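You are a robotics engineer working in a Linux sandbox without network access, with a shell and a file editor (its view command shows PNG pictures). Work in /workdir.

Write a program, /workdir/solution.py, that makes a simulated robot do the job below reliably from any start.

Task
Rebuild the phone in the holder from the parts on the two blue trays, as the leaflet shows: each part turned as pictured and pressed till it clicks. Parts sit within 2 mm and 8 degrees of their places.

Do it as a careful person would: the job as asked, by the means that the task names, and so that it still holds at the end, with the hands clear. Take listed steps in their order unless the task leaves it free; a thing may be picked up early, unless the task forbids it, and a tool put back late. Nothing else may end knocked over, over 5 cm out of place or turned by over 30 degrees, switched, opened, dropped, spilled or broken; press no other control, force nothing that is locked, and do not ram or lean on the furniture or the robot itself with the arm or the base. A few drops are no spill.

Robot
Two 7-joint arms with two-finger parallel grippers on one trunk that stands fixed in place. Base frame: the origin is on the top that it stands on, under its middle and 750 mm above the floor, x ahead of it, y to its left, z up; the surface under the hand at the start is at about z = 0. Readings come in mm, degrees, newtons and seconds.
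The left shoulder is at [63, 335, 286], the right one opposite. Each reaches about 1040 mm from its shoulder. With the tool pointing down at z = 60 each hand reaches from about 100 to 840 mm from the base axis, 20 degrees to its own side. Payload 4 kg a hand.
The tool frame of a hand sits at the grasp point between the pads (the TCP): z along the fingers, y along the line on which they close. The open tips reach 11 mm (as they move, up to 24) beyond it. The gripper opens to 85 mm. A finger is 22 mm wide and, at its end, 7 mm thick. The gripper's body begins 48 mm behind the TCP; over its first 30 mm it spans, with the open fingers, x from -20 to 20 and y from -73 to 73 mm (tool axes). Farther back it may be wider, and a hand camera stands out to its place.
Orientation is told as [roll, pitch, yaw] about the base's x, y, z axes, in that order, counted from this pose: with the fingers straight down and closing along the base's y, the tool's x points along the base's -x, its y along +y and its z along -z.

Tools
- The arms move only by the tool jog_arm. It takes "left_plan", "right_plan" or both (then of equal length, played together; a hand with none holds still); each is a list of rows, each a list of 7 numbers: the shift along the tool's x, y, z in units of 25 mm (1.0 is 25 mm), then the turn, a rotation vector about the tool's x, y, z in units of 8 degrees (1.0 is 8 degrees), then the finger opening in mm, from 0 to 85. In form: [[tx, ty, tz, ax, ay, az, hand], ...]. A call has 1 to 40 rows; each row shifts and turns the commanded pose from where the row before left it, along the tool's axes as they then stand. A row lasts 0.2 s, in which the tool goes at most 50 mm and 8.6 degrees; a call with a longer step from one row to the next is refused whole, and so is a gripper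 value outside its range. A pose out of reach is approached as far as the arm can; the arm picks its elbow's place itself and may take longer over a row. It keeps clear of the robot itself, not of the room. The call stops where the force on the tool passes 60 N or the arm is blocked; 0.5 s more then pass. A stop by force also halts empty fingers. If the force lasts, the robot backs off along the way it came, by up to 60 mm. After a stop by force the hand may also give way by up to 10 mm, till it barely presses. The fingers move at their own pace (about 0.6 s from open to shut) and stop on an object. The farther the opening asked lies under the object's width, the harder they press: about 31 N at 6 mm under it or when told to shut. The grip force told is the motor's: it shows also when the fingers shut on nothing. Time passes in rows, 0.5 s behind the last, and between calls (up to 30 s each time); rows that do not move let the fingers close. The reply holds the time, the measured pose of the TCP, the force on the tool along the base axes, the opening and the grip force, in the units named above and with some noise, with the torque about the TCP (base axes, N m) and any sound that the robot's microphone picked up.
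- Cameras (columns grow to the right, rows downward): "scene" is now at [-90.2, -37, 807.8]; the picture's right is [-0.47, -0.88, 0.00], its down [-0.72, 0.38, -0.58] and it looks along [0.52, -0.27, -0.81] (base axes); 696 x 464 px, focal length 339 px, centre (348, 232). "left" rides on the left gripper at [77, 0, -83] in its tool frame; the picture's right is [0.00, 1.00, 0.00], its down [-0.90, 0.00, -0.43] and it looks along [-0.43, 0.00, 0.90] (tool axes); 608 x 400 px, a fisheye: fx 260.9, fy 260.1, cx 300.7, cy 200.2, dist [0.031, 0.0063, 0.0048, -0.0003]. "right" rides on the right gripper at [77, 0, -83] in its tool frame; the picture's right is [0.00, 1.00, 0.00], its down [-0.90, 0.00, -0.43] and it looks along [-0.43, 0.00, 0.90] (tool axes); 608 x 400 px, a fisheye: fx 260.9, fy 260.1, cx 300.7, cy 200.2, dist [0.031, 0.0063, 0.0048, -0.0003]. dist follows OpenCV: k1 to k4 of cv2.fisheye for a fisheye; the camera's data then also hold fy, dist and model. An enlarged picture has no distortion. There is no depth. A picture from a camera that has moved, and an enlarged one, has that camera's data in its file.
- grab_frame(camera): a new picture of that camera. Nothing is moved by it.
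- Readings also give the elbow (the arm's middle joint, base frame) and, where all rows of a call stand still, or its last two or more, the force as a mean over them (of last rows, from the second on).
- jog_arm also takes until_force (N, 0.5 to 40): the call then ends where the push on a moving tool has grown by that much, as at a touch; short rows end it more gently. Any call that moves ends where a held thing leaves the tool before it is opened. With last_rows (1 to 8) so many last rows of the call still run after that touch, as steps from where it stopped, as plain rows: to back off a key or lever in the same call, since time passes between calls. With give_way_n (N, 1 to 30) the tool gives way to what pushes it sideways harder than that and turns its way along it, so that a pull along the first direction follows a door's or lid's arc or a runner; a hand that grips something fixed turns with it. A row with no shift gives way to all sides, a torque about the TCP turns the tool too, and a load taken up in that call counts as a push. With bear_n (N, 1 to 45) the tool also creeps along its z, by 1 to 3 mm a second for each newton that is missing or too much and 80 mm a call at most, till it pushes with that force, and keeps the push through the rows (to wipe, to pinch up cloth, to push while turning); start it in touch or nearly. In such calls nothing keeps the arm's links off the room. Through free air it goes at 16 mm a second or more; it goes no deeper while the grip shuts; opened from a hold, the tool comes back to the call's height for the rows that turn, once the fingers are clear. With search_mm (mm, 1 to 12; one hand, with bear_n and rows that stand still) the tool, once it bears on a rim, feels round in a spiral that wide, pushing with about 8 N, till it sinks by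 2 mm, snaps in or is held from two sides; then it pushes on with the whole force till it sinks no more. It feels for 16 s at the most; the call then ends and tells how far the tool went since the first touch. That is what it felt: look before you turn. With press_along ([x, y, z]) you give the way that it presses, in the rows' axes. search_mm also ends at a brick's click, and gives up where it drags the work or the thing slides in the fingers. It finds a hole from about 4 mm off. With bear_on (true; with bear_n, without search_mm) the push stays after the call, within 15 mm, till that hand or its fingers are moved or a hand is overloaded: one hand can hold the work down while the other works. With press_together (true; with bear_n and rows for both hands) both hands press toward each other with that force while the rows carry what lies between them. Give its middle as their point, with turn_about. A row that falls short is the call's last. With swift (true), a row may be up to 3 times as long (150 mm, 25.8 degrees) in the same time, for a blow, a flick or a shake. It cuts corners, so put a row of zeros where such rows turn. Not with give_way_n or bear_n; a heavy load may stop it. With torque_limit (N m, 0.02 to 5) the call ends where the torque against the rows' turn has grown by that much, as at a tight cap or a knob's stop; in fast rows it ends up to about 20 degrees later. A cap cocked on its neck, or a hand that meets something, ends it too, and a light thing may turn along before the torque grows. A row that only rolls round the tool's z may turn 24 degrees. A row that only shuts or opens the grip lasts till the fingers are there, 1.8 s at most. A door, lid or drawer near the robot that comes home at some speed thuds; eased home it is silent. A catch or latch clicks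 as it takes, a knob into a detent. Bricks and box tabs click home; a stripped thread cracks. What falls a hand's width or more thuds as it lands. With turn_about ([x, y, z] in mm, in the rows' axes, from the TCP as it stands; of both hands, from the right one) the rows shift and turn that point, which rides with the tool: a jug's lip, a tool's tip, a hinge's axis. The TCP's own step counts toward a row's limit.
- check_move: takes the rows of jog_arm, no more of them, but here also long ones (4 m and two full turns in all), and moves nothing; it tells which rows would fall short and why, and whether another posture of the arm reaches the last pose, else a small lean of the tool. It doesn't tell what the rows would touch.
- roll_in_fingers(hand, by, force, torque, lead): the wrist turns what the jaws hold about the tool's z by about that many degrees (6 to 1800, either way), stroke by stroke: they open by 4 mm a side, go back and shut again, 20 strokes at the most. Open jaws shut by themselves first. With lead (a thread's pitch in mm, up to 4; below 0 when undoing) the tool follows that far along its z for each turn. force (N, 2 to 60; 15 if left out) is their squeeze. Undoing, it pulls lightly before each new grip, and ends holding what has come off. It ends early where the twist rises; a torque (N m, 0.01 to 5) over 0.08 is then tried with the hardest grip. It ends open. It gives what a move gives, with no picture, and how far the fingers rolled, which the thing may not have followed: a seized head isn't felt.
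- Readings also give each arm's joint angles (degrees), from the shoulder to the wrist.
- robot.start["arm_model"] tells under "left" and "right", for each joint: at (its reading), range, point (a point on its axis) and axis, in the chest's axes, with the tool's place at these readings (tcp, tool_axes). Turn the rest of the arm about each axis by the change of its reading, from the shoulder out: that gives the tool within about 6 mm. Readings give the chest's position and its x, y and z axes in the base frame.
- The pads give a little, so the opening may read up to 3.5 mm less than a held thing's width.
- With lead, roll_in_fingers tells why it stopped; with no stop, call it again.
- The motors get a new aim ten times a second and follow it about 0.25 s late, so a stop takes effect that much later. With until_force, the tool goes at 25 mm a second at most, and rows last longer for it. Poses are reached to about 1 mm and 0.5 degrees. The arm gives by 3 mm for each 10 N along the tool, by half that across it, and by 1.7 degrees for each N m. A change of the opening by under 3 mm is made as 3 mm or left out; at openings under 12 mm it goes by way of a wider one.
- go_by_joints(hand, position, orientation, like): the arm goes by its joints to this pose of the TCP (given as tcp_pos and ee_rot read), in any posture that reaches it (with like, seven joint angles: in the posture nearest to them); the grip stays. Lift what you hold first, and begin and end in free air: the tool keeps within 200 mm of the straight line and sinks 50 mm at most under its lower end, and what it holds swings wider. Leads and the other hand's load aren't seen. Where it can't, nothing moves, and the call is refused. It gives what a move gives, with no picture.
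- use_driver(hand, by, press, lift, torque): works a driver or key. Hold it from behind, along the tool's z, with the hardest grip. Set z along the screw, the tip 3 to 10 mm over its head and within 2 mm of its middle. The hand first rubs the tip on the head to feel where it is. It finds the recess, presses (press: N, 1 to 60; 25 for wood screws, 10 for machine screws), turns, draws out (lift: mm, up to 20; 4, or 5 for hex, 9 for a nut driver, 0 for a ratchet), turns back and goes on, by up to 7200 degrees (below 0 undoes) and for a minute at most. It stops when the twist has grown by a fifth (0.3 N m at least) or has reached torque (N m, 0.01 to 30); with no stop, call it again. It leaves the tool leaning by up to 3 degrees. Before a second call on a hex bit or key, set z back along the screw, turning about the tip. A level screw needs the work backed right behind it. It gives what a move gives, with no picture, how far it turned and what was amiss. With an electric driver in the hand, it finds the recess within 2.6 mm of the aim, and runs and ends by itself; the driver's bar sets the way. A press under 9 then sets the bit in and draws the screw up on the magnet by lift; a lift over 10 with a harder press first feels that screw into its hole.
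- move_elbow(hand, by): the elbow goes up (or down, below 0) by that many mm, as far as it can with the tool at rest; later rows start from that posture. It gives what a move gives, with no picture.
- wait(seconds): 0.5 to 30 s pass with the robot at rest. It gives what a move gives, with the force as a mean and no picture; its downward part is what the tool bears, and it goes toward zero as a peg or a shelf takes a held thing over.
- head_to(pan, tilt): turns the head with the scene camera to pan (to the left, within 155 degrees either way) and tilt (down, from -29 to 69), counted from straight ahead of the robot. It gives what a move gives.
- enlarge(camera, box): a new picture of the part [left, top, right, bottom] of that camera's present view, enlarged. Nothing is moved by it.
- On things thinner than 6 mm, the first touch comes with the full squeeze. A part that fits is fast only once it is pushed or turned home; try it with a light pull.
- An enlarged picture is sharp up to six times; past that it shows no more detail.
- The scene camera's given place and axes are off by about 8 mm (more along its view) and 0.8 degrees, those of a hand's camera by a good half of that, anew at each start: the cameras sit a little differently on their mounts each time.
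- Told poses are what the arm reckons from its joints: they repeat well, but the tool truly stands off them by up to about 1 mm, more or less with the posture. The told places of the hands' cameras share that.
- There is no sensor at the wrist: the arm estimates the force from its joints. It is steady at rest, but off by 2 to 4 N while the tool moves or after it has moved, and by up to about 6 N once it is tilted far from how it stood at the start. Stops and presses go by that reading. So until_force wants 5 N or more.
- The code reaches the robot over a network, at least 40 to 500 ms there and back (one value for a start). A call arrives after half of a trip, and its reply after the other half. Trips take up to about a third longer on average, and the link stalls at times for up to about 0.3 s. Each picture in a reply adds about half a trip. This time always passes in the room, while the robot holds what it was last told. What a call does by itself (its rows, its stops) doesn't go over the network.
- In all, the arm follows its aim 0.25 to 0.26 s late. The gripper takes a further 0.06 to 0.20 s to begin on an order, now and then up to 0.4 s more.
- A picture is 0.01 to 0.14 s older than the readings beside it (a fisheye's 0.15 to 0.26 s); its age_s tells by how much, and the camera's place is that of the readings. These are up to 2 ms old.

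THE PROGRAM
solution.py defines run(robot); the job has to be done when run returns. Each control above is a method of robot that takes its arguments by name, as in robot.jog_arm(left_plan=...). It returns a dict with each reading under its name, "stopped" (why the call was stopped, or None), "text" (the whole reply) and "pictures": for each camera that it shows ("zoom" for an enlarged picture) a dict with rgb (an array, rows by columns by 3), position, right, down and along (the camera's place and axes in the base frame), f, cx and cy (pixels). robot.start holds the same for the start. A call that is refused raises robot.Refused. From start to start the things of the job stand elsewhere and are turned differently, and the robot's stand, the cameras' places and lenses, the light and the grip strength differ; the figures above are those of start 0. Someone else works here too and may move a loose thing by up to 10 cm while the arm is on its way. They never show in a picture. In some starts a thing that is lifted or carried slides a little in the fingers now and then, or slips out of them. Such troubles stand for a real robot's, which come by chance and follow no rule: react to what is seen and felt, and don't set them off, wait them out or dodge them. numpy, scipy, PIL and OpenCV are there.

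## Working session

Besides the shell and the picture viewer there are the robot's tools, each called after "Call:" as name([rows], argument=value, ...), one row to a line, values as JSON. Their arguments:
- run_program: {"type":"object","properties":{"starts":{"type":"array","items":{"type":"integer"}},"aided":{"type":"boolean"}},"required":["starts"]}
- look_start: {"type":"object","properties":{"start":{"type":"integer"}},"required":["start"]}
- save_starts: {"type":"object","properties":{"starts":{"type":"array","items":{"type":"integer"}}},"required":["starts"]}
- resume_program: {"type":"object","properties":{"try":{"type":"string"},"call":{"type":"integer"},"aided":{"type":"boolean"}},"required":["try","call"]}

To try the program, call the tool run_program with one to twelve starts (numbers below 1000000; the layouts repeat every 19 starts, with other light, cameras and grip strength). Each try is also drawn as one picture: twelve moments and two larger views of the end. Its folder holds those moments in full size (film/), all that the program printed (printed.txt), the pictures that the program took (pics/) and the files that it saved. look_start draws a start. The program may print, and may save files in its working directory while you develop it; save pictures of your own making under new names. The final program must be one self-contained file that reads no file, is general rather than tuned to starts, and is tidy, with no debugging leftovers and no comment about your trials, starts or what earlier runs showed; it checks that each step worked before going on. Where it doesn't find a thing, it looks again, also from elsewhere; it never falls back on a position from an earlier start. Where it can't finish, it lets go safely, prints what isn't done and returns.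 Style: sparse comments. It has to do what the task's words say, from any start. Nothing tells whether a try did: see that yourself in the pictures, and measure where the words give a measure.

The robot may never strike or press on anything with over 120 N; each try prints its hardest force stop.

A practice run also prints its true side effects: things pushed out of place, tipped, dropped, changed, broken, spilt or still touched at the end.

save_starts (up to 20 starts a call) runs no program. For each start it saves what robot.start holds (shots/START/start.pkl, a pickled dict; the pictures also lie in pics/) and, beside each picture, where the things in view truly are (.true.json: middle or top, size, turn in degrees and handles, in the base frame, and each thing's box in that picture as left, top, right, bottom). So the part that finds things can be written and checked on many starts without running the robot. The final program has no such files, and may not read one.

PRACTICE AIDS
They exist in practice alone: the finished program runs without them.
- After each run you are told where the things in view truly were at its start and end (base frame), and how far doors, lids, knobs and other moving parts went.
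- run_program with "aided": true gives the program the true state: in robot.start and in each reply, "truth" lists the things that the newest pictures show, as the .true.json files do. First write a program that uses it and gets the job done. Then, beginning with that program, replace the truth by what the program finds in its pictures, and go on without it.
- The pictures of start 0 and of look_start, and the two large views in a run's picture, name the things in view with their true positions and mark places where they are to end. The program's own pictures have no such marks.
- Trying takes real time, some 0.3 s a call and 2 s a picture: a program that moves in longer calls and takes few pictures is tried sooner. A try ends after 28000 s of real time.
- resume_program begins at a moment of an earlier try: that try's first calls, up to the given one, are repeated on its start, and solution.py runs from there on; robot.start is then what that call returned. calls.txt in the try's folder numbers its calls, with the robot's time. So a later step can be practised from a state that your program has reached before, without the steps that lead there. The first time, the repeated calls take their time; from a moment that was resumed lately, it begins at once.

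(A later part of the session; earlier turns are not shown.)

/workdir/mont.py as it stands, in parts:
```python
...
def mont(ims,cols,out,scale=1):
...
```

Call:
run_program(starts=[3802,3803,3804,3807,3810,3812,3813,3800,3814,3816,3818,3809])

```text
start 3802: the program ran to its end; ended at 708 s after 377 calls; force stops 0; side effects: none; picture: runs/054_start3802/film.png
truly, at the start (base frame, mm): rear camera middle [297.0, 304.0, 16.0], turned -89.0 degrees; earpiece middle [298.0, 242.0, 15.0], turned -89.0 degrees; front camera middle [299.0, 183.0, 16.0], turned -89.0 degrees; main board middle [327.0, -116.0, 15.0], turned -96.0 degrees; shield can middle [241.0, 304.0, 14.0], turned -89.0 degrees; charging board middle [240.0, 241.0, 16.0], turned -89.0 degrees; loudspeaker middle [243.0, 182.0, 16.0], turned -89.0 degrees; sim reader middle [185.0, 303.0, 15.0], turned -89.0 degrees; vibration motor middle [186.0, 241.0, 15.0], turned -89.0 degrees; slim battery middle [325.0, -193.0, 16.0], turned -96.0 degrees; flex strip middle [236.0, -184.0, 15.0], turned -96.0 degrees; board cover middle [243.0, -108.0, 15.0], turned -96.0 degrees; port bracket middle [187.0, 181.0, 15.0], turned -89.0 degrees; teal back cover middle [274.0, -269.0, 16.0], turned -96.0 degrees; phone leaflet middle [555.0, 114.0, 133.0], turned -93.0 degrees; thumb nut middle [386.0, 396.0, 14.0], turned -90.0 degrees
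truly, at the end (base frame, mm): rear camera middle [351.0, 64.0, 20.0], turned -90.0 degrees; earpiece middle [351.0, 44.0, 19.0], turned -89.0 degrees; front camera middle [351.0, 31.0, 20.0], turned -90.0 degrees; main board middle [326.0, 50.0, 19.0], turned -90.0 degrees; shield can middle [331.0, 60.0, 21.0], turned -90.0 degrees; charging board middle [246.0, 60.0, 20.0], turned -90.0 degrees; loudspeaker middle [248.0, 34.0, 20.0], turned -89.0 degrees; sim reader middle [295.0, 72.0, 19.0], turned -91.0 degrees; vibration motor middle [267.0, 72.0, 19.0], turned -89.0 degrees; slim battery middle [283.0, 44.0, 20.0], turned -90.0 degrees; flex strip middle [283.0, 54.0, 21.0], turned -90.0 degrees; board cover middle [326.0, 50.0, 22.0], turned -90.0 degrees; port bracket middle [250.0, 60.0, 22.0], turned -90.0 degrees; teal back cover middle [298.0, 50.0, 22.0], turned -90.0 degrees; press leaflet middle [556.0, 680.0, 133.0], turned -90.0 degrees; yellow buffer middle [386.0, 450.0, 12.0], turned -90.0 degrees
The phone is rebuilt.

start 3803: the program ran to its end; ended at 652 s after 383 calls; force stops 0; side effects: none; picture: runs/054_start3803/film.png
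truly, at the start (base frame, mm): rear camera middle [360.0, -105.0, 16.0], turned -101.0 degrees; earpiece middle [349.0, -166.0, 15.0], turned -101.0 degrees; front camera middle [338.0, -225.0, 16.0], turned -101.0 degrees; main board middle [246.0, -501.0, 15.0], turned -60.0 degrees; shield can middle [305.0, -95.0, 14.0], turned -101.0 degrees; charging board middle [292.0, -155.0, 16.0], turned -101.0 degrees; loudspeaker middle [283.0, -215.0, 16.0], turned -101.0 degrees; sim reader middle [250.0, -84.0, 15.0], turned -101.0 degrees; vibration motor middle [239.0, -145.0, 15.0], turned -101.0 degrees; slim battery middle [290.0, -565.0, 16.0], turned -60.0 degrees; flex strip middle [212.0, -610.0, 15.0], turned -60.0 degrees; board cover middle [173.0, -543.0, 15.0], turned -60.0 degrees; port bracket middle [228.0, -204.0, 15.0], turned -101.0 degrees; teal back cover middle [292.0, -657.0, 16.0], turned -60.0 degrees; phone leaflet middle [543.0, -397.0, 133.0], turned -84.0 degrees; thumb nut middle [387.0, -4.0, 14.0], turned -90.0 degrees
truly, at the end (base frame, mm): rear camera middle [351.0, -336.0, 20.0], turned -90.0 degrees; earpiece middle [351.0, -356.0, 19.0], turned -90.0 degrees; front camera middle [351.0, -369.0, 20.0], turned -90.0 degrees; main board middle [327.0, -350.0, 19.0], turned -90.0 degrees; shield can middle [332.0, -340.0, 21.0], turned -89.0 degrees; charging board middle [246.0, -340.0, 20.0], turned -90.0 degrees; loudspeaker middle [248.0, -366.0, 20.0], turned -90.0 degrees; sim reader middle [296.0, -328.0, 19.0], turned -90.0 degrees; vibration motor middle [267.0, -328.0, 19.0], turned -90.0 degrees; slim battery middle [284.0, -356.0, 20.0], turned -90.0 degrees; flex strip middle [283.0, -346.0, 21.0], turned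 -90.0 degrees; board cover middle [327.0, -350.0, 22.0], turned -92.0 degrees; port bracket middle [251.0, -340.0, 22.0], turned -90.0 degrees; teal back cover middle [298.0, -350.0, 22.0], turned -90.0 degrees; press leaflet middle [557.0, 280.0, 133.0], turned -90.0 degrees; yellow buffer middle [386.0, 50.0, 12.0], turned -90.0 degrees
The phone is rebuilt.

start 3804: the program ran to its end; ended at 695 s after 389 calls; force stops 0; side effects: none; picture: runs/054_start3804/film.png
truly, at the start (base frame, mm): rear camera middle [294.0, -109.0, 16.0], turned -92.0 degrees; earpiece middle [292.0, -171.0, 15.0], turned -92.0 degrees; front camera middle [291.0, -231.0, 16.0], turned -92.0 degrees; main board middle [246.0, -467.0, 15.0], turned -67.0 degrees; shield can middle [238.0, -107.0, 14.0], turned -92.0 degrees; charging board middle [235.0, -169.0, 16.0], turned -92.0 degrees; loudspeaker middle [235.0, -229.0, 16.0], turned -92.0 degrees; sim reader middle [182.0, -105.0, 15.0], turned -92.0 degrees; vibration motor middle [180.0, -167.0, 15.0], turned -92.0 degrees; slim battery middle [282.0, -535.0, 16.0], turned -67.0 degrees; flex strip middle [200.0, -571.0, 15.0], turned -67.0 degrees; board cover middle [169.0, -500.0, 15.0], turned -67.0 degrees; port bracket middle [179.0, -227.0, 15.0], turned -92.0 degrees; teal back cover middle [274.0, -627.0, 16.0], turned -67.0 degrees; thumb nut middle [386.0, -4.0, 14.0], turned -90.0 degrees; thumb nut middle [329.0, -4.0, 14.0], turned -90.0 degrees
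truly, at the end (base frame, mm): rear camera middle [351.0, -336.0, 20.0], turned -90.0 degrees; earpiece middle [351.0, -356.0, 19.0], turned -90.0 degrees; front camera middle [351.0, -369.0, 20.0], turned -90.0 degrees; main board middle [326.0, -350.0, 19.0], turned -90.0 degrees; shield can middle [331.0, -340.0, 21.0], turned -90.0 degrees; charging board middle [246.0, -340.0, 20.0], turned -90.0 degrees; loudspeaker middle [248.0, -366.0, 20.0], turned -90.0 degrees; sim reader middle [295.0, -328.0, 19.0], turned -90.0 degrees; vibration motor middle [267.0, -329.0, 19.0], turned -90.0 degrees; slim battery middle [283.0, -357.0, 20.0], turned -90.0 degrees; flex strip middle [283.0, -346.0, 21.0], turned -90.0 degrees; board cover middle [326.0, -350.0, 22.0], turned -90.0 degrees; port bracket middle [250.0, -340.0, 22.0], turned -90.0 degrees; teal back cover middle [298.0, -350.0, 22.0], turned -90.0 degrees; press leaflet middle [557.0, 280.0, 133.0], turned -90.0 degrees; yellow buffer middle [386.0, 50.0, 12.0], turned -90.0 degrees
The phone is rebuilt.

start 3807: the program ran to its end; ended at 618 s after 383 calls; force stops 0; side effects: none; picture: runs/054_start3807/film.png
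truly, at the start (base frame, mm): rear camera middle [291.0, 177.0, 16.0], turned -106.0 degrees; earpiece middle [274.0, 118.0, 15.0], turned -106.0 degrees; front camera middle [258.0, 60.0, 16.0], turned -106.0 degrees; main board middle [344.0, -226.0, 15.0], turned -106.0 degrees; shield can middle [237.0, 192.0, 14.0], turned -106.0 degrees; charging board middle [218.0, 133.0, 16.0], turned -106.0 degrees; loudspeaker middle [204.0, 75.0, 16.0], turned -106.0 degrees; sim reader middle [183.0, 207.0, 15.0], turned -106.0 degrees; vibration motor middle [166.0, 148.0, 15.0], turned -106.0 degrees; slim battery middle [328.0, -301.0, 16.0], turned -106.0 degrees; flex strip middle [242.0, -276.0, 15.0], turned -106.0 degrees; board cover middle [264.0, -202.0, 15.0], turned -106.0 degrees; port bracket middle [150.0, 90.0, 15.0], turned -106.0 degrees; teal back cover middle [263.0, -366.0, 16.0], turned -106.0 degrees; phone leaflet middle [573.0, -52.0, 133.0], turned -91.0 degrees; large blue kitting tray middle [281.0, -290.0, 9.0], turned -106.0 degrees
truly, at the end (base frame, mm): rear camera middle [351.0, -36.0, 20.0], turned -90.0 degrees; earpiece middle [351.0, -56.0, 19.0], turned -90.0 degrees; front camera middle [351.0, -69.0, 20.0], turned -90.0 degrees; main board middle [327.0, -50.0, 19.0], turned -90.0 degrees; shield can middle [332.0, -40.0, 21.0], turned -90.0 degrees; charging board middle [246.0, -40.0, 20.0], turned -91.0 degrees; loudspeaker middle [248.0, -66.0, 20.0], turned -90.0 degrees; sim reader middle [296.0, -28.0, 19.0], turned -89.0 degrees; vibration motor middle [267.0, -28.0, 19.0], turned -91.0 degrees; slim battery middle [284.0, -56.0, 20.0], turned -90.0 degrees; flex strip middle [283.0, -46.0, 21.0], turned -91.0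 degrees; board cover middle [327.0, -50.0, 22.0], turned -90.0 degrees; port bracket middle [251.0, -40.0, 22.0], turned -90.0 degrees; teal back cover middle [298.0, -50.0, 22.0], turned -90.0 degrees; press leaflet middle [556.0, 580.0, 133.0], turned -90.0 degrees; yellow buffer middle [386.0, 350.0, 12.0], turned -90.0 degrees
The phone is rebuilt.

start 3810: the program ran to its end; ended at 755 s after 396 calls; force stops 0; side effects: none; picture: runs/054_start3810/film.png
truly, at the start (base frame, mm): rear camera middle [254.0, -113.0, 16.0], turned -96.0 degrees; earpiece middle [248.0, -174.0, 15.0], turned -96.0 degrees; front camera middle [242.0, -234.0, 16.0], turned -96.0 degrees; main board middle [239.0, -518.0, 15.0], turned -89.0 degrees; shield can middle [199.0, -107.0, 14.0], turned -96.0 degrees; charging board middle [191.0, -169.0, 16.0], turned -96.0 degrees; loudspeaker middle [187.0, -228.0, 16.0], turned -96.0 degrees; sim reader middle [143.0, -102.0, 15.0], turned -96.0 degrees; vibration motor middle [137.0, -163.0, 15.0], turned -96.0 degrees; slim battery middle [246.0, -595.0, 16.0], turned -89.0 degrees; flex strip middle [156.0, -597.0, 15.0], turned -89.0 degrees; board cover middle [155.0, -520.0, 15.0], turned -89.0 degrees; port bracket middle [131.0, -223.0, 15.0], turned -96.0 degrees; teal back cover middle [204.0, -677.0, 16.0], turned -89.0 degrees; large blue kitting tray middle [198.0, -599.0, 9.0], turned -89.0 degrees; thumb nut middle [386.0, -4.0, 14.0], turned -90.0 degrees
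truly, at the end (base frame, mm): rear camera middle [351.0, -336.0, 20.0], turned -90.0 degrees; earpiece middle [351.0, -356.0, 19.0], turned -90.0 degrees; front camera middle [351.0, -369.0, 20.0], turned -90.0 degrees; main board middle [326.0, -350.0, 19.0], turned -90.0 degrees; shield can middle [332.0, -340.0, 21.0], turned -90.0 degrees; charging board middle [246.0, -340.0, 20.0], turned -90.0 degrees; loudspeaker middle [248.0, -366.0, 20.0], turned -90.0 degrees; sim reader middle [295.0, -328.0, 19.0], turned -90.0 degrees; teal back cover middle [298.0, -350.0, 22.0], turned -90.0 degrees; press leaflet middle [557.0, 280.0, 133.0], turned -90.0 degrees; phone leaflet middle [548.0, -417.0, 133.0], turned -96.0 degrees; yellow buffer middle [386.0, 50.0, 12.0], turned -90.0 degrees; thumb nut middle [386.0, -4.0, 14.0], turned -90.0 degrees; yellow buffer middle [329.0, 50.0, 12.0], turned -90.0 degrees; blue pressure plate middle [308.0, 160.0, 14.0], turned -88.0 degrees; thumb nut middle [329.0, -4.0, 14.0], turned -90.0 degrees
The phone is rebuilt.

start 3812: the program ran to its end; ended at 603 s after 374 calls; force stops 0; side effects: none; picture: runs/054_start3812/film.png
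truly, at the start (base frame, mm): rear camera middle [251.0, 223.0, 16.0], turned -91.0 degrees; earpiece middle [249.0, 161.0, 15.0], turned -91.0 degrees; front camera middle [248.0, 101.0, 16.0], turned -91.0 degrees; main board middle [340.0, -140.0, 15.0], turned -88.0 degrees; shield can middle [195.0, 224.0, 14.0], turned -91.0 degrees; charging board middle [192.0, 162.0, 16.0], turned -91.0 degrees; loudspeaker middle [192.0, 102.0, 16.0], turned -91.0 degrees; sim reader middle [139.0, 226.0, 15.0], turned -91.0 degrees; vibration motor middle [137.0, 164.0, 15.0], turned -91.0 degrees; slim battery middle [349.0, -217.0, 16.0], turned -88.0 degrees; flex strip middle [259.0, -220.0, 15.0], turned -88.0 degrees; board cover middle [256.0, -143.0, 15.0], turned -88.0 degrees; port bracket middle [136.0, 104.0, 15.0], turned -91.0 degrees; teal back cover middle [308.0, -300.0, 16.0], turned -88.0 degrees; phone leaflet middle [563.0, -72.0, 133.0], turned -83.0 degrees; large blue kitting tray middle [301.0, -222.0, 9.0], turned -88.0 degrees
truly, at the end (base frame, mm): rear camera middle [351.0, 14.0, 20.0], turned -90.0 degrees; earpiece middle [351.0, -6.0, 19.0], turned -90.0 degrees; front camera middle [351.0, -19.0, 20.0], turned -90.0 degrees; main board middle [326.0, 0.0, 19.0], turned -90.0 degrees; shield can middle [331.0, 10.0, 21.0], turned -90.0 degrees; charging board middle [246.0, 10.0, 20.0], turned -91.0 degrees; loudspeaker middle [248.0, -16.0, 20.0], turned -90.0 degrees; sim reader middle [295.0, 22.0, 19.0], turned -90.0 degrees; vibration motor middle [267.0, 22.0, 19.0], turned -90.0 degrees; slim battery middle [284.0, -6.0, 20.0], turned -90.0 degrees; flex strip middle [283.0, 4.0, 21.0], turned -90.0 degrees; board cover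 middle [326.0, 0.0, 22.0], turned -90.0 degrees; port bracket middle [250.0, 10.0, 22.0], turned -90.0 degrees; teal back cover middle [298.0, 0.0, 22.0], turned -90.0 degrees; press leaflet middle [556.0, 630.0, 133.0], turned -90.0 degrees; phone leaflet middle [563.0, -72.0, 133.0], turned -83.0 degrees
The phone is rebuilt.

start 3813: the program ran to its end; ended at 594 s after 374 calls; force stops 0; side effects: none; picture: runs/054_start3813/film.png
truly, at the start (base frame, mm): rear camera middle [243.0, 179.0, 16.0], turned -66.0 degrees; earpiece middle [267.0, 122.0, 15.0], turned -66.0 degrees; front camera middle [291.0, 67.0, 16.0], turned -66.0 degrees; main board middle [286.0, -211.0, 15.0], turned -72.0 degrees; shield can middle [191.0, 157.0, 14.0], turned -66.0 degrees; charging board middle [214.0, 99.0, 16.0], turned -66.0 degrees; loudspeaker middle [240.0, 45.0, 16.0], turned -66.0 degrees; sim reader middle [140.0, 134.0, 15.0], turned -66.0 degrees; vibration motor middle [165.0, 77.0, 15.0], turned -66.0 degrees; slim battery middle [316.0, -283.0, 16.0], turned -72.0 degrees; flex strip middle [230.0, -311.0, 15.0], turned -72.0 degrees; board cover middle [206.0, -237.0, 15.0], turned -72.0 degrees; port bracket middle [189.0, 22.0, 15.0], turned -66.0 degrees; teal back cover middle [299.0, -373.0, 16.0], turned -72.0 degrees; phone leaflet middle [562.0, -73.0, 133.0], turned -88.0 degrees; large blue kitting tray middle [271.0, -301.0, 9.0], turned -72.0 degrees
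truly, at the end (base frame, mm): rear camera middle [351.0, -36.0, 20.0], turned -90.0 degrees; earpiece middle [351.0, -56.0, 19.0], turned -90.0 degrees; front camera middle [351.0, -69.0, 20.0], turned -90.0 degrees; main board middle [327.0, -50.0, 19.0], turned -90.0 degrees; shield can middle [332.0, -40.0, 21.0], turned -91.0 degrees; charging board middle [246.0, -40.0, 20.0], turned -91.0 degrees; loudspeaker middle [248.0, -66.0, 20.0], turned -90.0 degrees; sim reader middle [296.0, -28.0, 19.0], turned -90.0 degrees; vibration motor middle [267.0, -28.0, 19.0], turned -90.0 degrees; slim battery middle [284.0, -56.0, 20.0], turned -90.0 degrees; flex strip middle [283.0, -46.0, 21.0], turned -90.0 degrees; board cover middle [327.0, -50.0, 22.0], turned -90.0 degrees; port bracket middle [251.0, -40.0, 22.0], turned -88.0 degrees; teal back cover middle [298.0, -50.0, 22.0], turned -90.0 degrees; press leaflet middle [556.0, 580.0, 133.0], turned -90.0 degrees; yellow buffer middle [386.0, 350.0, 12.0], turned -90.0 degrees
The phone is rebuilt.

start 3800: the program ran to its end; ended at 679 s after 380 calls; force stops 0; side effects: none; picture: runs/054_start3800/film.png
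truly, at the start (base frame, mm): rear camera middle [366.0, -124.0, 16.0], turned -87.0 degrees; earpiece middle [369.0, -186.0, 15.0], turned -87.0 degrees; front camera middle [373.0, -246.0, 16.0], turned -87.0 degrees; main board middle [246.0, -455.0, 15.0], turned -70.0 degrees; shield can middle [310.0, -127.0, 14.0], turned -87.0 degrees; charging board middle [312.0, -189.0, 16.0], turned -87.0 degrees; loudspeaker middle [317.0, -249.0, 16.0], turned -87.0 degrees; sim reader middle [254.0, -129.0, 15.0], turned -87.0 degrees; vibration motor middle [258.0, -191.0, 15.0], turned -87.0 degrees; slim battery middle [278.0, -526.0, 16.0], turned -70.0 degrees; flex strip middle [193.0, -556.0, 15.0], turned -70.0 degrees; board cover middle [167.0, -484.0, 15.0], turned -70.0 degrees; port bracket middle [261.0, -251.0, 15.0], turned -87.0 degrees; teal back cover middle [264.0, -617.0, 16.0], turned -70.0 degrees; phone leaflet middle [571.0, -288.0, 133.0], turned -79.0 degrees; thumb nut middle [387.0, -4.0, 14.0], turned -90.0 degrees
truly, at the end (base frame, mm): rear camera middle [351.0, -336.0, 20.0], turned -90.0 degrees; earpiece middle [351.0, -356.0, 19.0], turned -90.0 degrees; front camera middle [351.0, -369.0, 20.0], turned -89.0 degrees; main board middle [327.0, -350.0, 19.0], turned -90.0 degrees; shield can middle [332.0, -340.0, 21.0], turned -91.0 degrees; charging board middle [246.0, -340.0, 20.0], turned -91.0 degrees; loudspeaker middle [248.0, -366.0, 20.0], turned -90.0 degrees; sim reader middle [296.0, -328.0, 19.0], turned -90.0 degrees; vibration motor middle [267.0, -328.0, 19.0], turned -84.0 degrees; slim battery middle [284.0, -356.0, 20.0], turned -90.0 degrees; flex strip middle [283.0, -346.0, 21.0], turned -90.0 degrees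; board cover middle [327.0, -350.0, 22.0], turned -90.0 degrees; port bracket middle [251.0, -340.0, 22.0], turned -89.0 degrees; teal back cover middle [298.0, -350.0, 22.0], turned -90.0 degrees; press leaflet middle [557.0, 280.0, 133.0], turned -90.0 degrees; yellow buffer middle [386.0, 50.0, 12.0], turned -90.0 degrees
The phone is rebuilt.

start 3814: the program ran to its end; ended at 655 s after 381 calls; force stops 0; side effects: none; picture: runs/054_start3814/film.png
truly, at the start (base frame, mm): rear camera middle [368.0, -89.0, 16.0], turned -92.0 degrees; earpiece middle [365.0, -151.0, 15.0], turned -92.0 degrees; front camera middle [362.0, -211.0, 16.0], turned -92.0 degrees; main board middle [237.0, -498.0, 15.0], turned -76.0 degrees; shield can middle [312.0, -87.0, 14.0], turned -92.0 degrees; charging board middle [307.0, -149.0, 16.0], turned -92.0 degrees; loudspeaker middle [306.0, -209.0, 16.0], turned -92.0 degrees; sim reader middle [256.0, -84.0, 15.0], turned -92.0 degrees; vibration motor middle [253.0, -146.0, 15.0], turned -92.0 degrees; slim battery middle [262.0, -571.0, 16.0], turned -76.0 degrees; flex strip middle [175.0, -593.0, 15.0], turned -76.0 degrees; board cover middle [156.0, -519.0, 15.0], turned -76.0 degrees; port bracket middle [251.0, -206.0, 15.0], turned -92.0 degrees; teal back cover middle [239.0, -660.0, 16.0], turned -76.0 degrees; phone leaflet middle [552.0, -316.0, 133.0], turned -86.0 degrees; thumb nut middle [386.0, -4.0, 14.0], turned -90.0 degrees
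truly, at the end (base frame, mm): rear camera middle [351.0, -336.0, 20.0], turned -90.0 degrees; earpiece middle [351.0, -356.0, 19.0], turned -90.0 degrees; front camera middle [351.0, -370.0, 20.0], turned -90.0 degrees; main board middle [326.0, -350.0, 19.0], turned -90.0 degrees; shield can middle [332.0, -340.0, 21.0], turned -90.0 degrees; charging board middle [246.0, -340.0, 20.0], turned -90.0 degrees; loudspeaker middle [248.0, -366.0, 20.0], turned -90.0 degrees; sim reader middle [295.0, -328.0, 19.0], turned -90.0 degrees; vibration motor middle [267.0, -328.0, 19.0], turned -89.0 degrees; slim battery middle [283.0, -357.0, 20.0], turned -90.0 degrees; flex strip middle [283.0, -346.0, 21.0], turned -89.0 degrees; board cover middle [326.0, -350.0, 22.0], turned -90.0 degrees; port bracket middle [250.0, -340.0, 22.0], turned -91.0 degrees; teal back cover middle [298.0, -350.0, 22.0], turned -90.0 degrees; press leaflet middle [557.0, 280.0, 133.0], turned -90.0 degrees; yellow buffer middle [386.0, 50.0, 12.0], turned -90.0 degrees
The phone is rebuilt.

start 3816: the program ran to its end; ended at 698 s after 393 calls; force stops 0; side effects: none; picture: runs/054_start3816/film.png
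truly, at the start (base frame, mm): rear camera middle [275.0, -60.0, 16.0], turned -88.0 degrees; earpiece middle [278.0, -122.0, 15.0], turned -88.0 degrees; front camera middle [280.0, -182.0, 16.0], turned -88.0 degrees; main board middle [235.0, -490.0, 15.0], turned -104.0 degrees; shield can middle [219.0, -62.0, 14.0], turned -88.0 degrees; charging board middle [220.0, -124.0, 16.0], turned -88.0 degrees; loudspeaker middle [224.0, -184.0, 16.0], turned -88.0 degrees; sim reader middle [164.0, -64.0, 15.0], turned -88.0 degrees; vibration motor middle [166.0, -126.0, 15.0], turned -88.0 degrees; slim battery middle [223.0, -566.0, 16.0], turned -104.0 degrees; flex strip middle [135.0, -545.0, 15.0], turned -104.0 degrees; board cover middle [153.0, -470.0, 15.0], turned -104.0 degrees; port bracket middle [168.0, -186.0, 15.0], turned -88.0 degrees; teal back cover middle [161.0, -634.0, 16.0], turned -104.0 degrees; large blue kitting tray middle [175.0, -557.0, 9.0], turned -104.0 degrees; thumb nut middle [336.0, 46.0, 14.0], turned -90.0 degrees
truly, at the end (base frame, mm): rear camera middle [301.0, -286.0, 20.0], turned -90.0 degrees; earpiece middle [301.0, -307.0, 19.0], turned -90.0 degrees; front camera middle [301.0, -319.0, 20.0], turned -90.0 degrees; main board middle [276.0, -300.0, 19.0], turned -90.0 degrees; shield can middle [282.0, -290.0, 21.0], turned -91.0 degrees; charging board middle [196.0, -290.0, 20.0], turned -89.0 degrees; loudspeaker middle [198.0, -316.0, 20.0], turned -90.0 degrees; sim reader middle [245.0, -279.0, 19.0], turned -90.0 degrees; vibration motor middle [217.0, -279.0, 19.0], turned -89.0 degrees; slim battery middle [233.0, -306.0, 20.0], turned -90.0 degrees; board cover middle [276.0, -300.0, 22.0], turned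 -90.0 degrees; port bracket middle [200.0, -290.0, 22.0], turned -90.0 degrees; teal back cover middle [248.0, -300.0, 22.0], turned -91.0 degrees; press leaflet middle [507.0, 330.0, 133.0], turned -90.0 degrees; phone leaflet middle [505.0, -401.0, 133.0], turned -99.0 degrees; yellow buffer middle [336.0, 100.0, 12.0], turned -90.0 degrees
The phone is rebuilt.

start 3818: the program ran to its end; ended at 710 s after 395 calls; force stops 0; side effects: none; picture: runs/054_start3818/film.png
truly, at the start (base frame, mm): rear camera middle [260.0, 121.0, 16.0], turned -82.0 degrees; earpiece middle [268.0, 60.0, 15.0], turned -82.0 degrees; front camera middle [276.0, 0.0, 16.0], turned -82.0 degrees; main board middle [357.0, -240.0, 15.0], turned -87.0 degrees; shield can middle [204.0, 114.0, 14.0], turned -82.0 degrees; charging board middle [211.0, 52.0, 16.0], turned -82.0 degrees; loudspeaker middle [221.0, -7.0, 16.0], turned -82.0 degrees; sim reader middle [149.0, 106.0, 15.0], turned -82.0 degrees; slim battery middle [368.0, -316.0, 16.0], turned -87.0 degrees; flex strip middle [278.0, -322.0, 15.0], turned -87.0 degrees; board cover middle [273.0, -245.0, 15.0], turned -87.0 degrees; port bracket middle [165.0, -15.0, 15.0], turned -82.0 degrees; teal back cover middle [329.0, -400.0, 16.0], turned -87.0 degrees; phone leaflet middle [576.0, -142.0, 133.0], turned -97.0 degrees; large blue kitting tray middle [320.0, -322.0, 9.0], turned -87.0 degrees; thumb nut middle [386.0, 246.0, 14.0], turned -90.0 degrees
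truly, at the end (base frame, mm): rear camera middle [351.0, -86.0, 20.0], turned -90.0 degrees; earpiece middle [351.0, -106.0, 19.0], turned -90.0 degrees; front camera middle [351.0, -119.0, 20.0], turned -91.0 degrees; main board middle [326.0, -100.0, 19.0], turned -90.0 degrees; shield can middle [332.0, -90.0, 21.0], turned -90.0 degrees; charging board middle [246.0, -90.0, 20.0], turned -90.0 degrees; loudspeaker middle [248.0, -116.0, 20.0], turned -90.0 degrees; slim battery middle [283.0, -106.0, 20.0], turned -90.0 degrees; flex strip middle [283.0, -96.0, 21.0], turned -90.0 degrees; board cover middle [326.0, -100.0, 22.0], turned -90.0 degrees; port bracket middle [250.0, -90.0, 22.0], turned -90.0 degrees; teal back cover middle [298.0, -100.0, 22.0], turned -90.0 degrees; press leaflet middle [557.0, 530.0, 133.0], turned -90.0 degrees; yellow buffer middle [386.0, 300.0, 12.0], turned -90.0 degrees; thumb nut middle [386.0, 246.0, 14.0], turned -90.0 degrees; yellow buffer middle [329.0, 300.0, 12.0], turned -90.0 degrees
The phone is rebuilt.

start 3809: the program ran to its end; ended at 617 s after 386 calls; force stops 0; side effects: none; picture: runs/054_start3809/film.png
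truly, at the start (base frame, mm): rear camera middle [243.0, 171.0, 16.0], turned -75.0 degrees; earpiece middle [259.0, 111.0, 15.0], turned -75.0 degrees; front camera middle [274.0, 53.0, 16.0], turned -75.0 degrees; main board middle [304.0, -229.0, 15.0], turned -105.0 degrees; shield can middle [189.0, 157.0, 14.0], turned -75.0 degrees; charging board middle [203.0, 96.0, 16.0], turned -75.0 degrees; loudspeaker middle [220.0, 39.0, 16.0], turned -75.0 degrees; sim reader middle [135.0, 143.0, 15.0], turned -75.0 degrees; vibration motor middle [151.0, 83.0, 15.0], turned -75.0 degrees; slim battery middle [290.0, -305.0, 16.0], turned -105.0 degrees; flex strip middle [203.0, -282.0, 15.0], turned -105.0 degrees; board cover middle [223.0, -207.0, 15.0], turned -105.0 degrees; port bracket middle [166.0, 25.0, 15.0], turned -75.0 degrees; teal back cover middle [227.0, -372.0, 16.0], turned -105.0 degrees; phone leaflet middle [550.0, 42.0, 133.0], turned -98.0 degrees; thumb nut middle [386.0, 296.0, 14.0], turned -90.0 degrees
truly, at the end (base frame, mm): rear camera middle [351.0, -36.0, 20.0], turned -90.0 degrees; earpiece middle [351.0, -56.0, 19.0], turned -89.0 degrees; front camera middle [351.0, -69.0, 20.0], turned -90.0 degrees; main board middle [327.0, -50.0, 19.0], turned -90.0 degrees; shield can middle [332.0, -40.0, 21.0], turned -90.0 degrees; charging board middle [246.0, -40.0, 20.0], turned -90.0 degrees; loudspeaker middle [248.0, -66.0, 20.0], turned -90.0 degrees; sim reader middle [296.0, -28.0, 19.0], turned -90.0 degrees; vibration motor middle [267.0, -28.0, 19.0], turned -90.0 degrees; slim battery middle [284.0, -56.0, 20.0], turned -90.0 degrees; flex strip middle [283.0, -46.0, 21.0], turned -90.0 degrees; board cover middle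 [327.0, -50.0, 22.0], turned -90.0 degrees; port bracket middle [251.0, -40.0, 22.0], turned -89.0 degrees; teal back cover middle [298.0, -50.0, 22.0], turned -90.0 degrees; press leaflet middle [556.0, 580.0, 133.0], turned -90.0 degrees; yellow buffer middle [386.0, 350.0, 12.0], turned -90.0 degrees
The phone is rebuilt.
```

```bash
cd /workdir && cmp solution.py final.py && echo clean; for d in runs/054_*; do echo "$d: $(cat $d/printed.txt | tr '\n' '|')"; done; ls runs/054_start3810 runs/054_start3810/film; ls runs/054_start3810/pics | wc -l; head -20 runs/054_start3810/calls.txt
```

```text
clean
runs/054_start3800: The phone is rebuilt.|
runs/054_start3802: The phone is rebuilt.|
runs/054_start3803: The phone is rebuilt.|
runs/054_start3804: The phone is rebuilt.|
runs/054_start3807: The phone is rebuilt.|
runs/054_start3809: The phone is rebuilt.|
runs/054_start3810: The phone is rebuilt.|
runs/054_start3812: The phone is rebuilt.|
runs/054_start3813: The phone is rebuilt.|
runs/054_start3814: The phone is rebuilt.|
runs/054_start3816: The phone is rebuilt.|
runs/054_start3818: The phone is rebuilt.|
runs/054_start3810:
calls.txt
film
film.png
pics
printed.txt
solution.py

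runs/054_start3810/film:
00_0s.png
01_47s.png
02_71s.png
03_107s.png
04_133s.png
05_186s.png
06_234s.png
07_323s.png
08_403s.png
09_559s.png
10_655s.png
11_755s.png
162
1 1.0 s grab_frame
2 1.5 s grab_frame
3 2.0 s grab_frame
4 16.1 s go_by_joints
5 24.7 s go_by_joints
6 25.9 s jog_arm
7 27.2 s jog_arm
8 27.5 s enlarge
9 32.9 s jog_arm
10 34.1 s jog_arm
11 34.5 s enlarge
12 38.8 s enlarge
13 40.4 s enlarge
14 41.1 s enlarge
15 47.1 s jog_arm
16 52.1 s jog_arm
17 52.4 s enlarge
18 54.2 s jog_arm
19 57.7 s jog_arm
20 58.9 s jog_arm
```

View /workdir/runs/054_start3810/film.png

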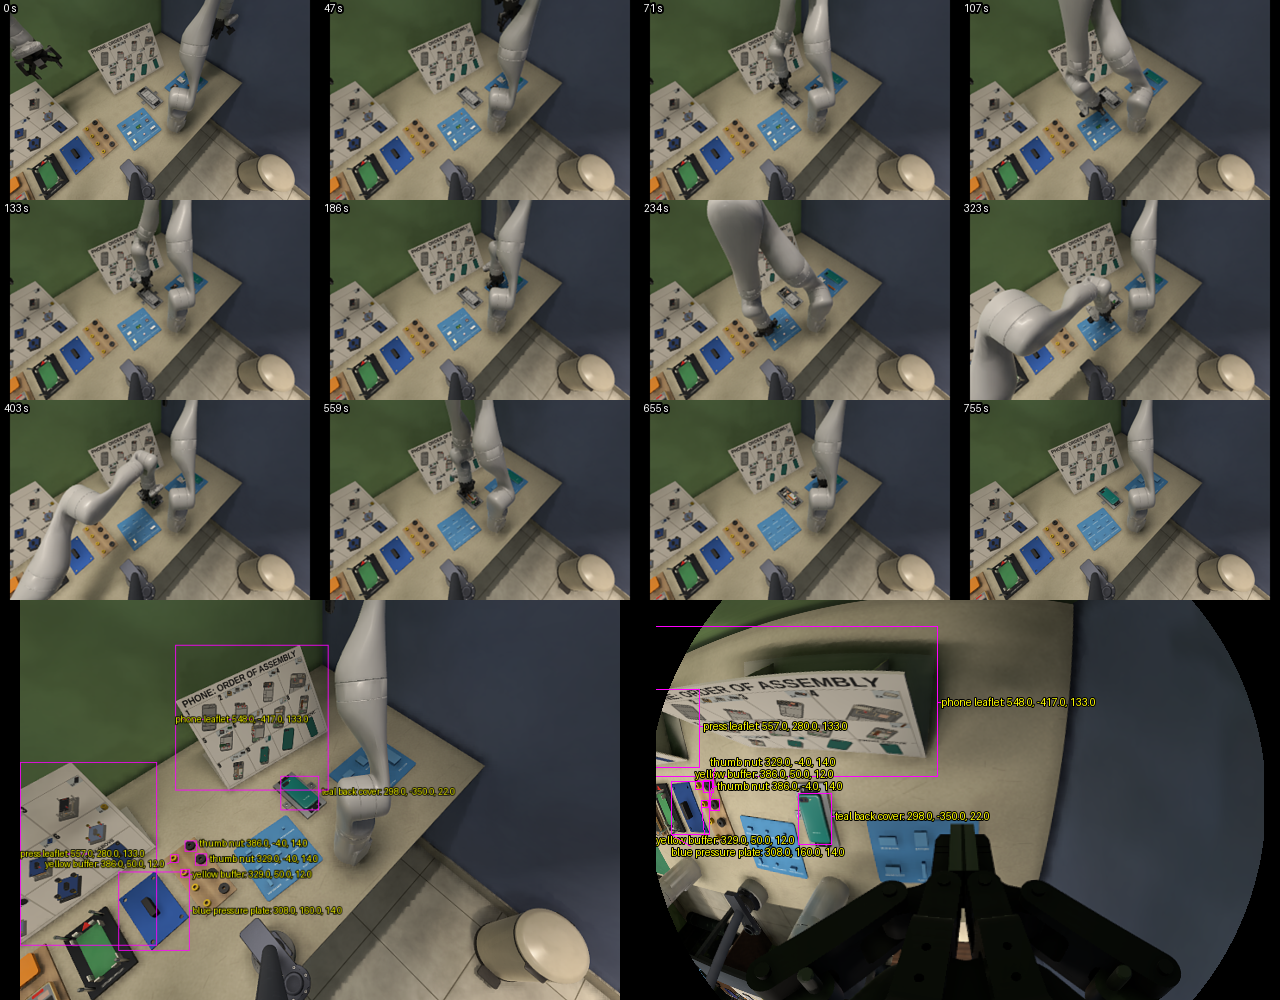

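```bash
cd /workdir && for s in 3810 3816 3818 3800; do ls runs/054_start$s/pics | grep png | tail -12 | tr '\n' ' '; echo; done; cat mont.py
```

```text
368_zoom.png 374_zoom.png 388_zoom.png 392_zoom.png 400_zoom.png 402_zoom.png 408_zoom.png 417_zoom.png 421_zoom.png 430_zoom.png 432_zoom.png 439_zoom.png 
366_zoom.png 372_zoom.png 381_zoom.png 385_zoom.png 390_zoom.png 392_zoom.png 401_zoom.png 410_zoom.png 414_zoom.png 423_zoom.png 425_zoom.png 434_zoom.png 
374_zoom.png 381_zoom.png 388_zoom.png 392_zoom.png 397_zoom.png 400_zoom.png 408_zoom.png 418_zoom.png 422_zoom.png 427_zoom.png 429_zoom.png 435_zoom.png 
356_zoom.png 362_zoom.png 371_zoom.png 375_zoom.png 383_zoom.png 385_zoom.png 394_zoom.png 402_zoom.png 406_zoom.png 411_zoom.png 413_zoom.png 419_zoom.png 
import sys,cv2,numpy as np
def mont(ims,cols,out,scale=1):
    ims=[cv2.imread(i) if isinstance(i,str) else i for i in ims]
    ims=[cv2.cvtColor(i,cv2.COLOR_GRAY2BGR) if i.ndim==2 else i for i in ims]
    H=max(i.shape[0] for i in ims);W=max(i.shape[1] for i in ims)
    rows=(len(ims)+cols-1)//cols
    M=np.zeros((rows*H,cols*W,3),np.uint8)
    for k,i in enumerate(ims): M[k//cols*H:k//cols*H+i.shape[0],k%cols*W:k%cols*W+i.shape[1]]=i
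    if scale!=1: M=cv2.resize(M,None,fx=scale,fy=scale,interpolation=cv2.INTER_AREA if scale<1 else cv2.INTER_CUBIC)
    cv2.imwrite(out,M)
if __name__=='__main__':
    a=sys.argv; rot=a[3]=='r'
    ims=[cv2.imread(f) for f in a[4:]]
    if rot: ims=[i[::-1,::-1] for i in ims]
    mont(ims,int(a[2]),a[1])
```

```bash
cd /workdir && python - <<'P'
import glob,cv2,numpy as np
from mont import mont
ims=[]
for s in (3810,3816,3818,3800):
    fs=sorted(glob.glob(f'runs/054_start{s}/pics/*_zoom.png'))
    for f in (fs[-16],fs[-11],fs[-6],fs[-1]):
        im=cv2.imread(f)[::-1,::-1]
        im=(255*(cv2.resize(im,(400,400),interpolation=cv2.INTER_AREA)/255.)**.7).astype(np.uint8).copy()
        cv2.putText(im,f'{s} {f[-12:-9]}',(4,14),0,.5,(0,255,255),1,cv2.LINE_AA); ims.append(im)
mont(ims,4,'tmp/a.png')
P
```

```text
(no output)
```

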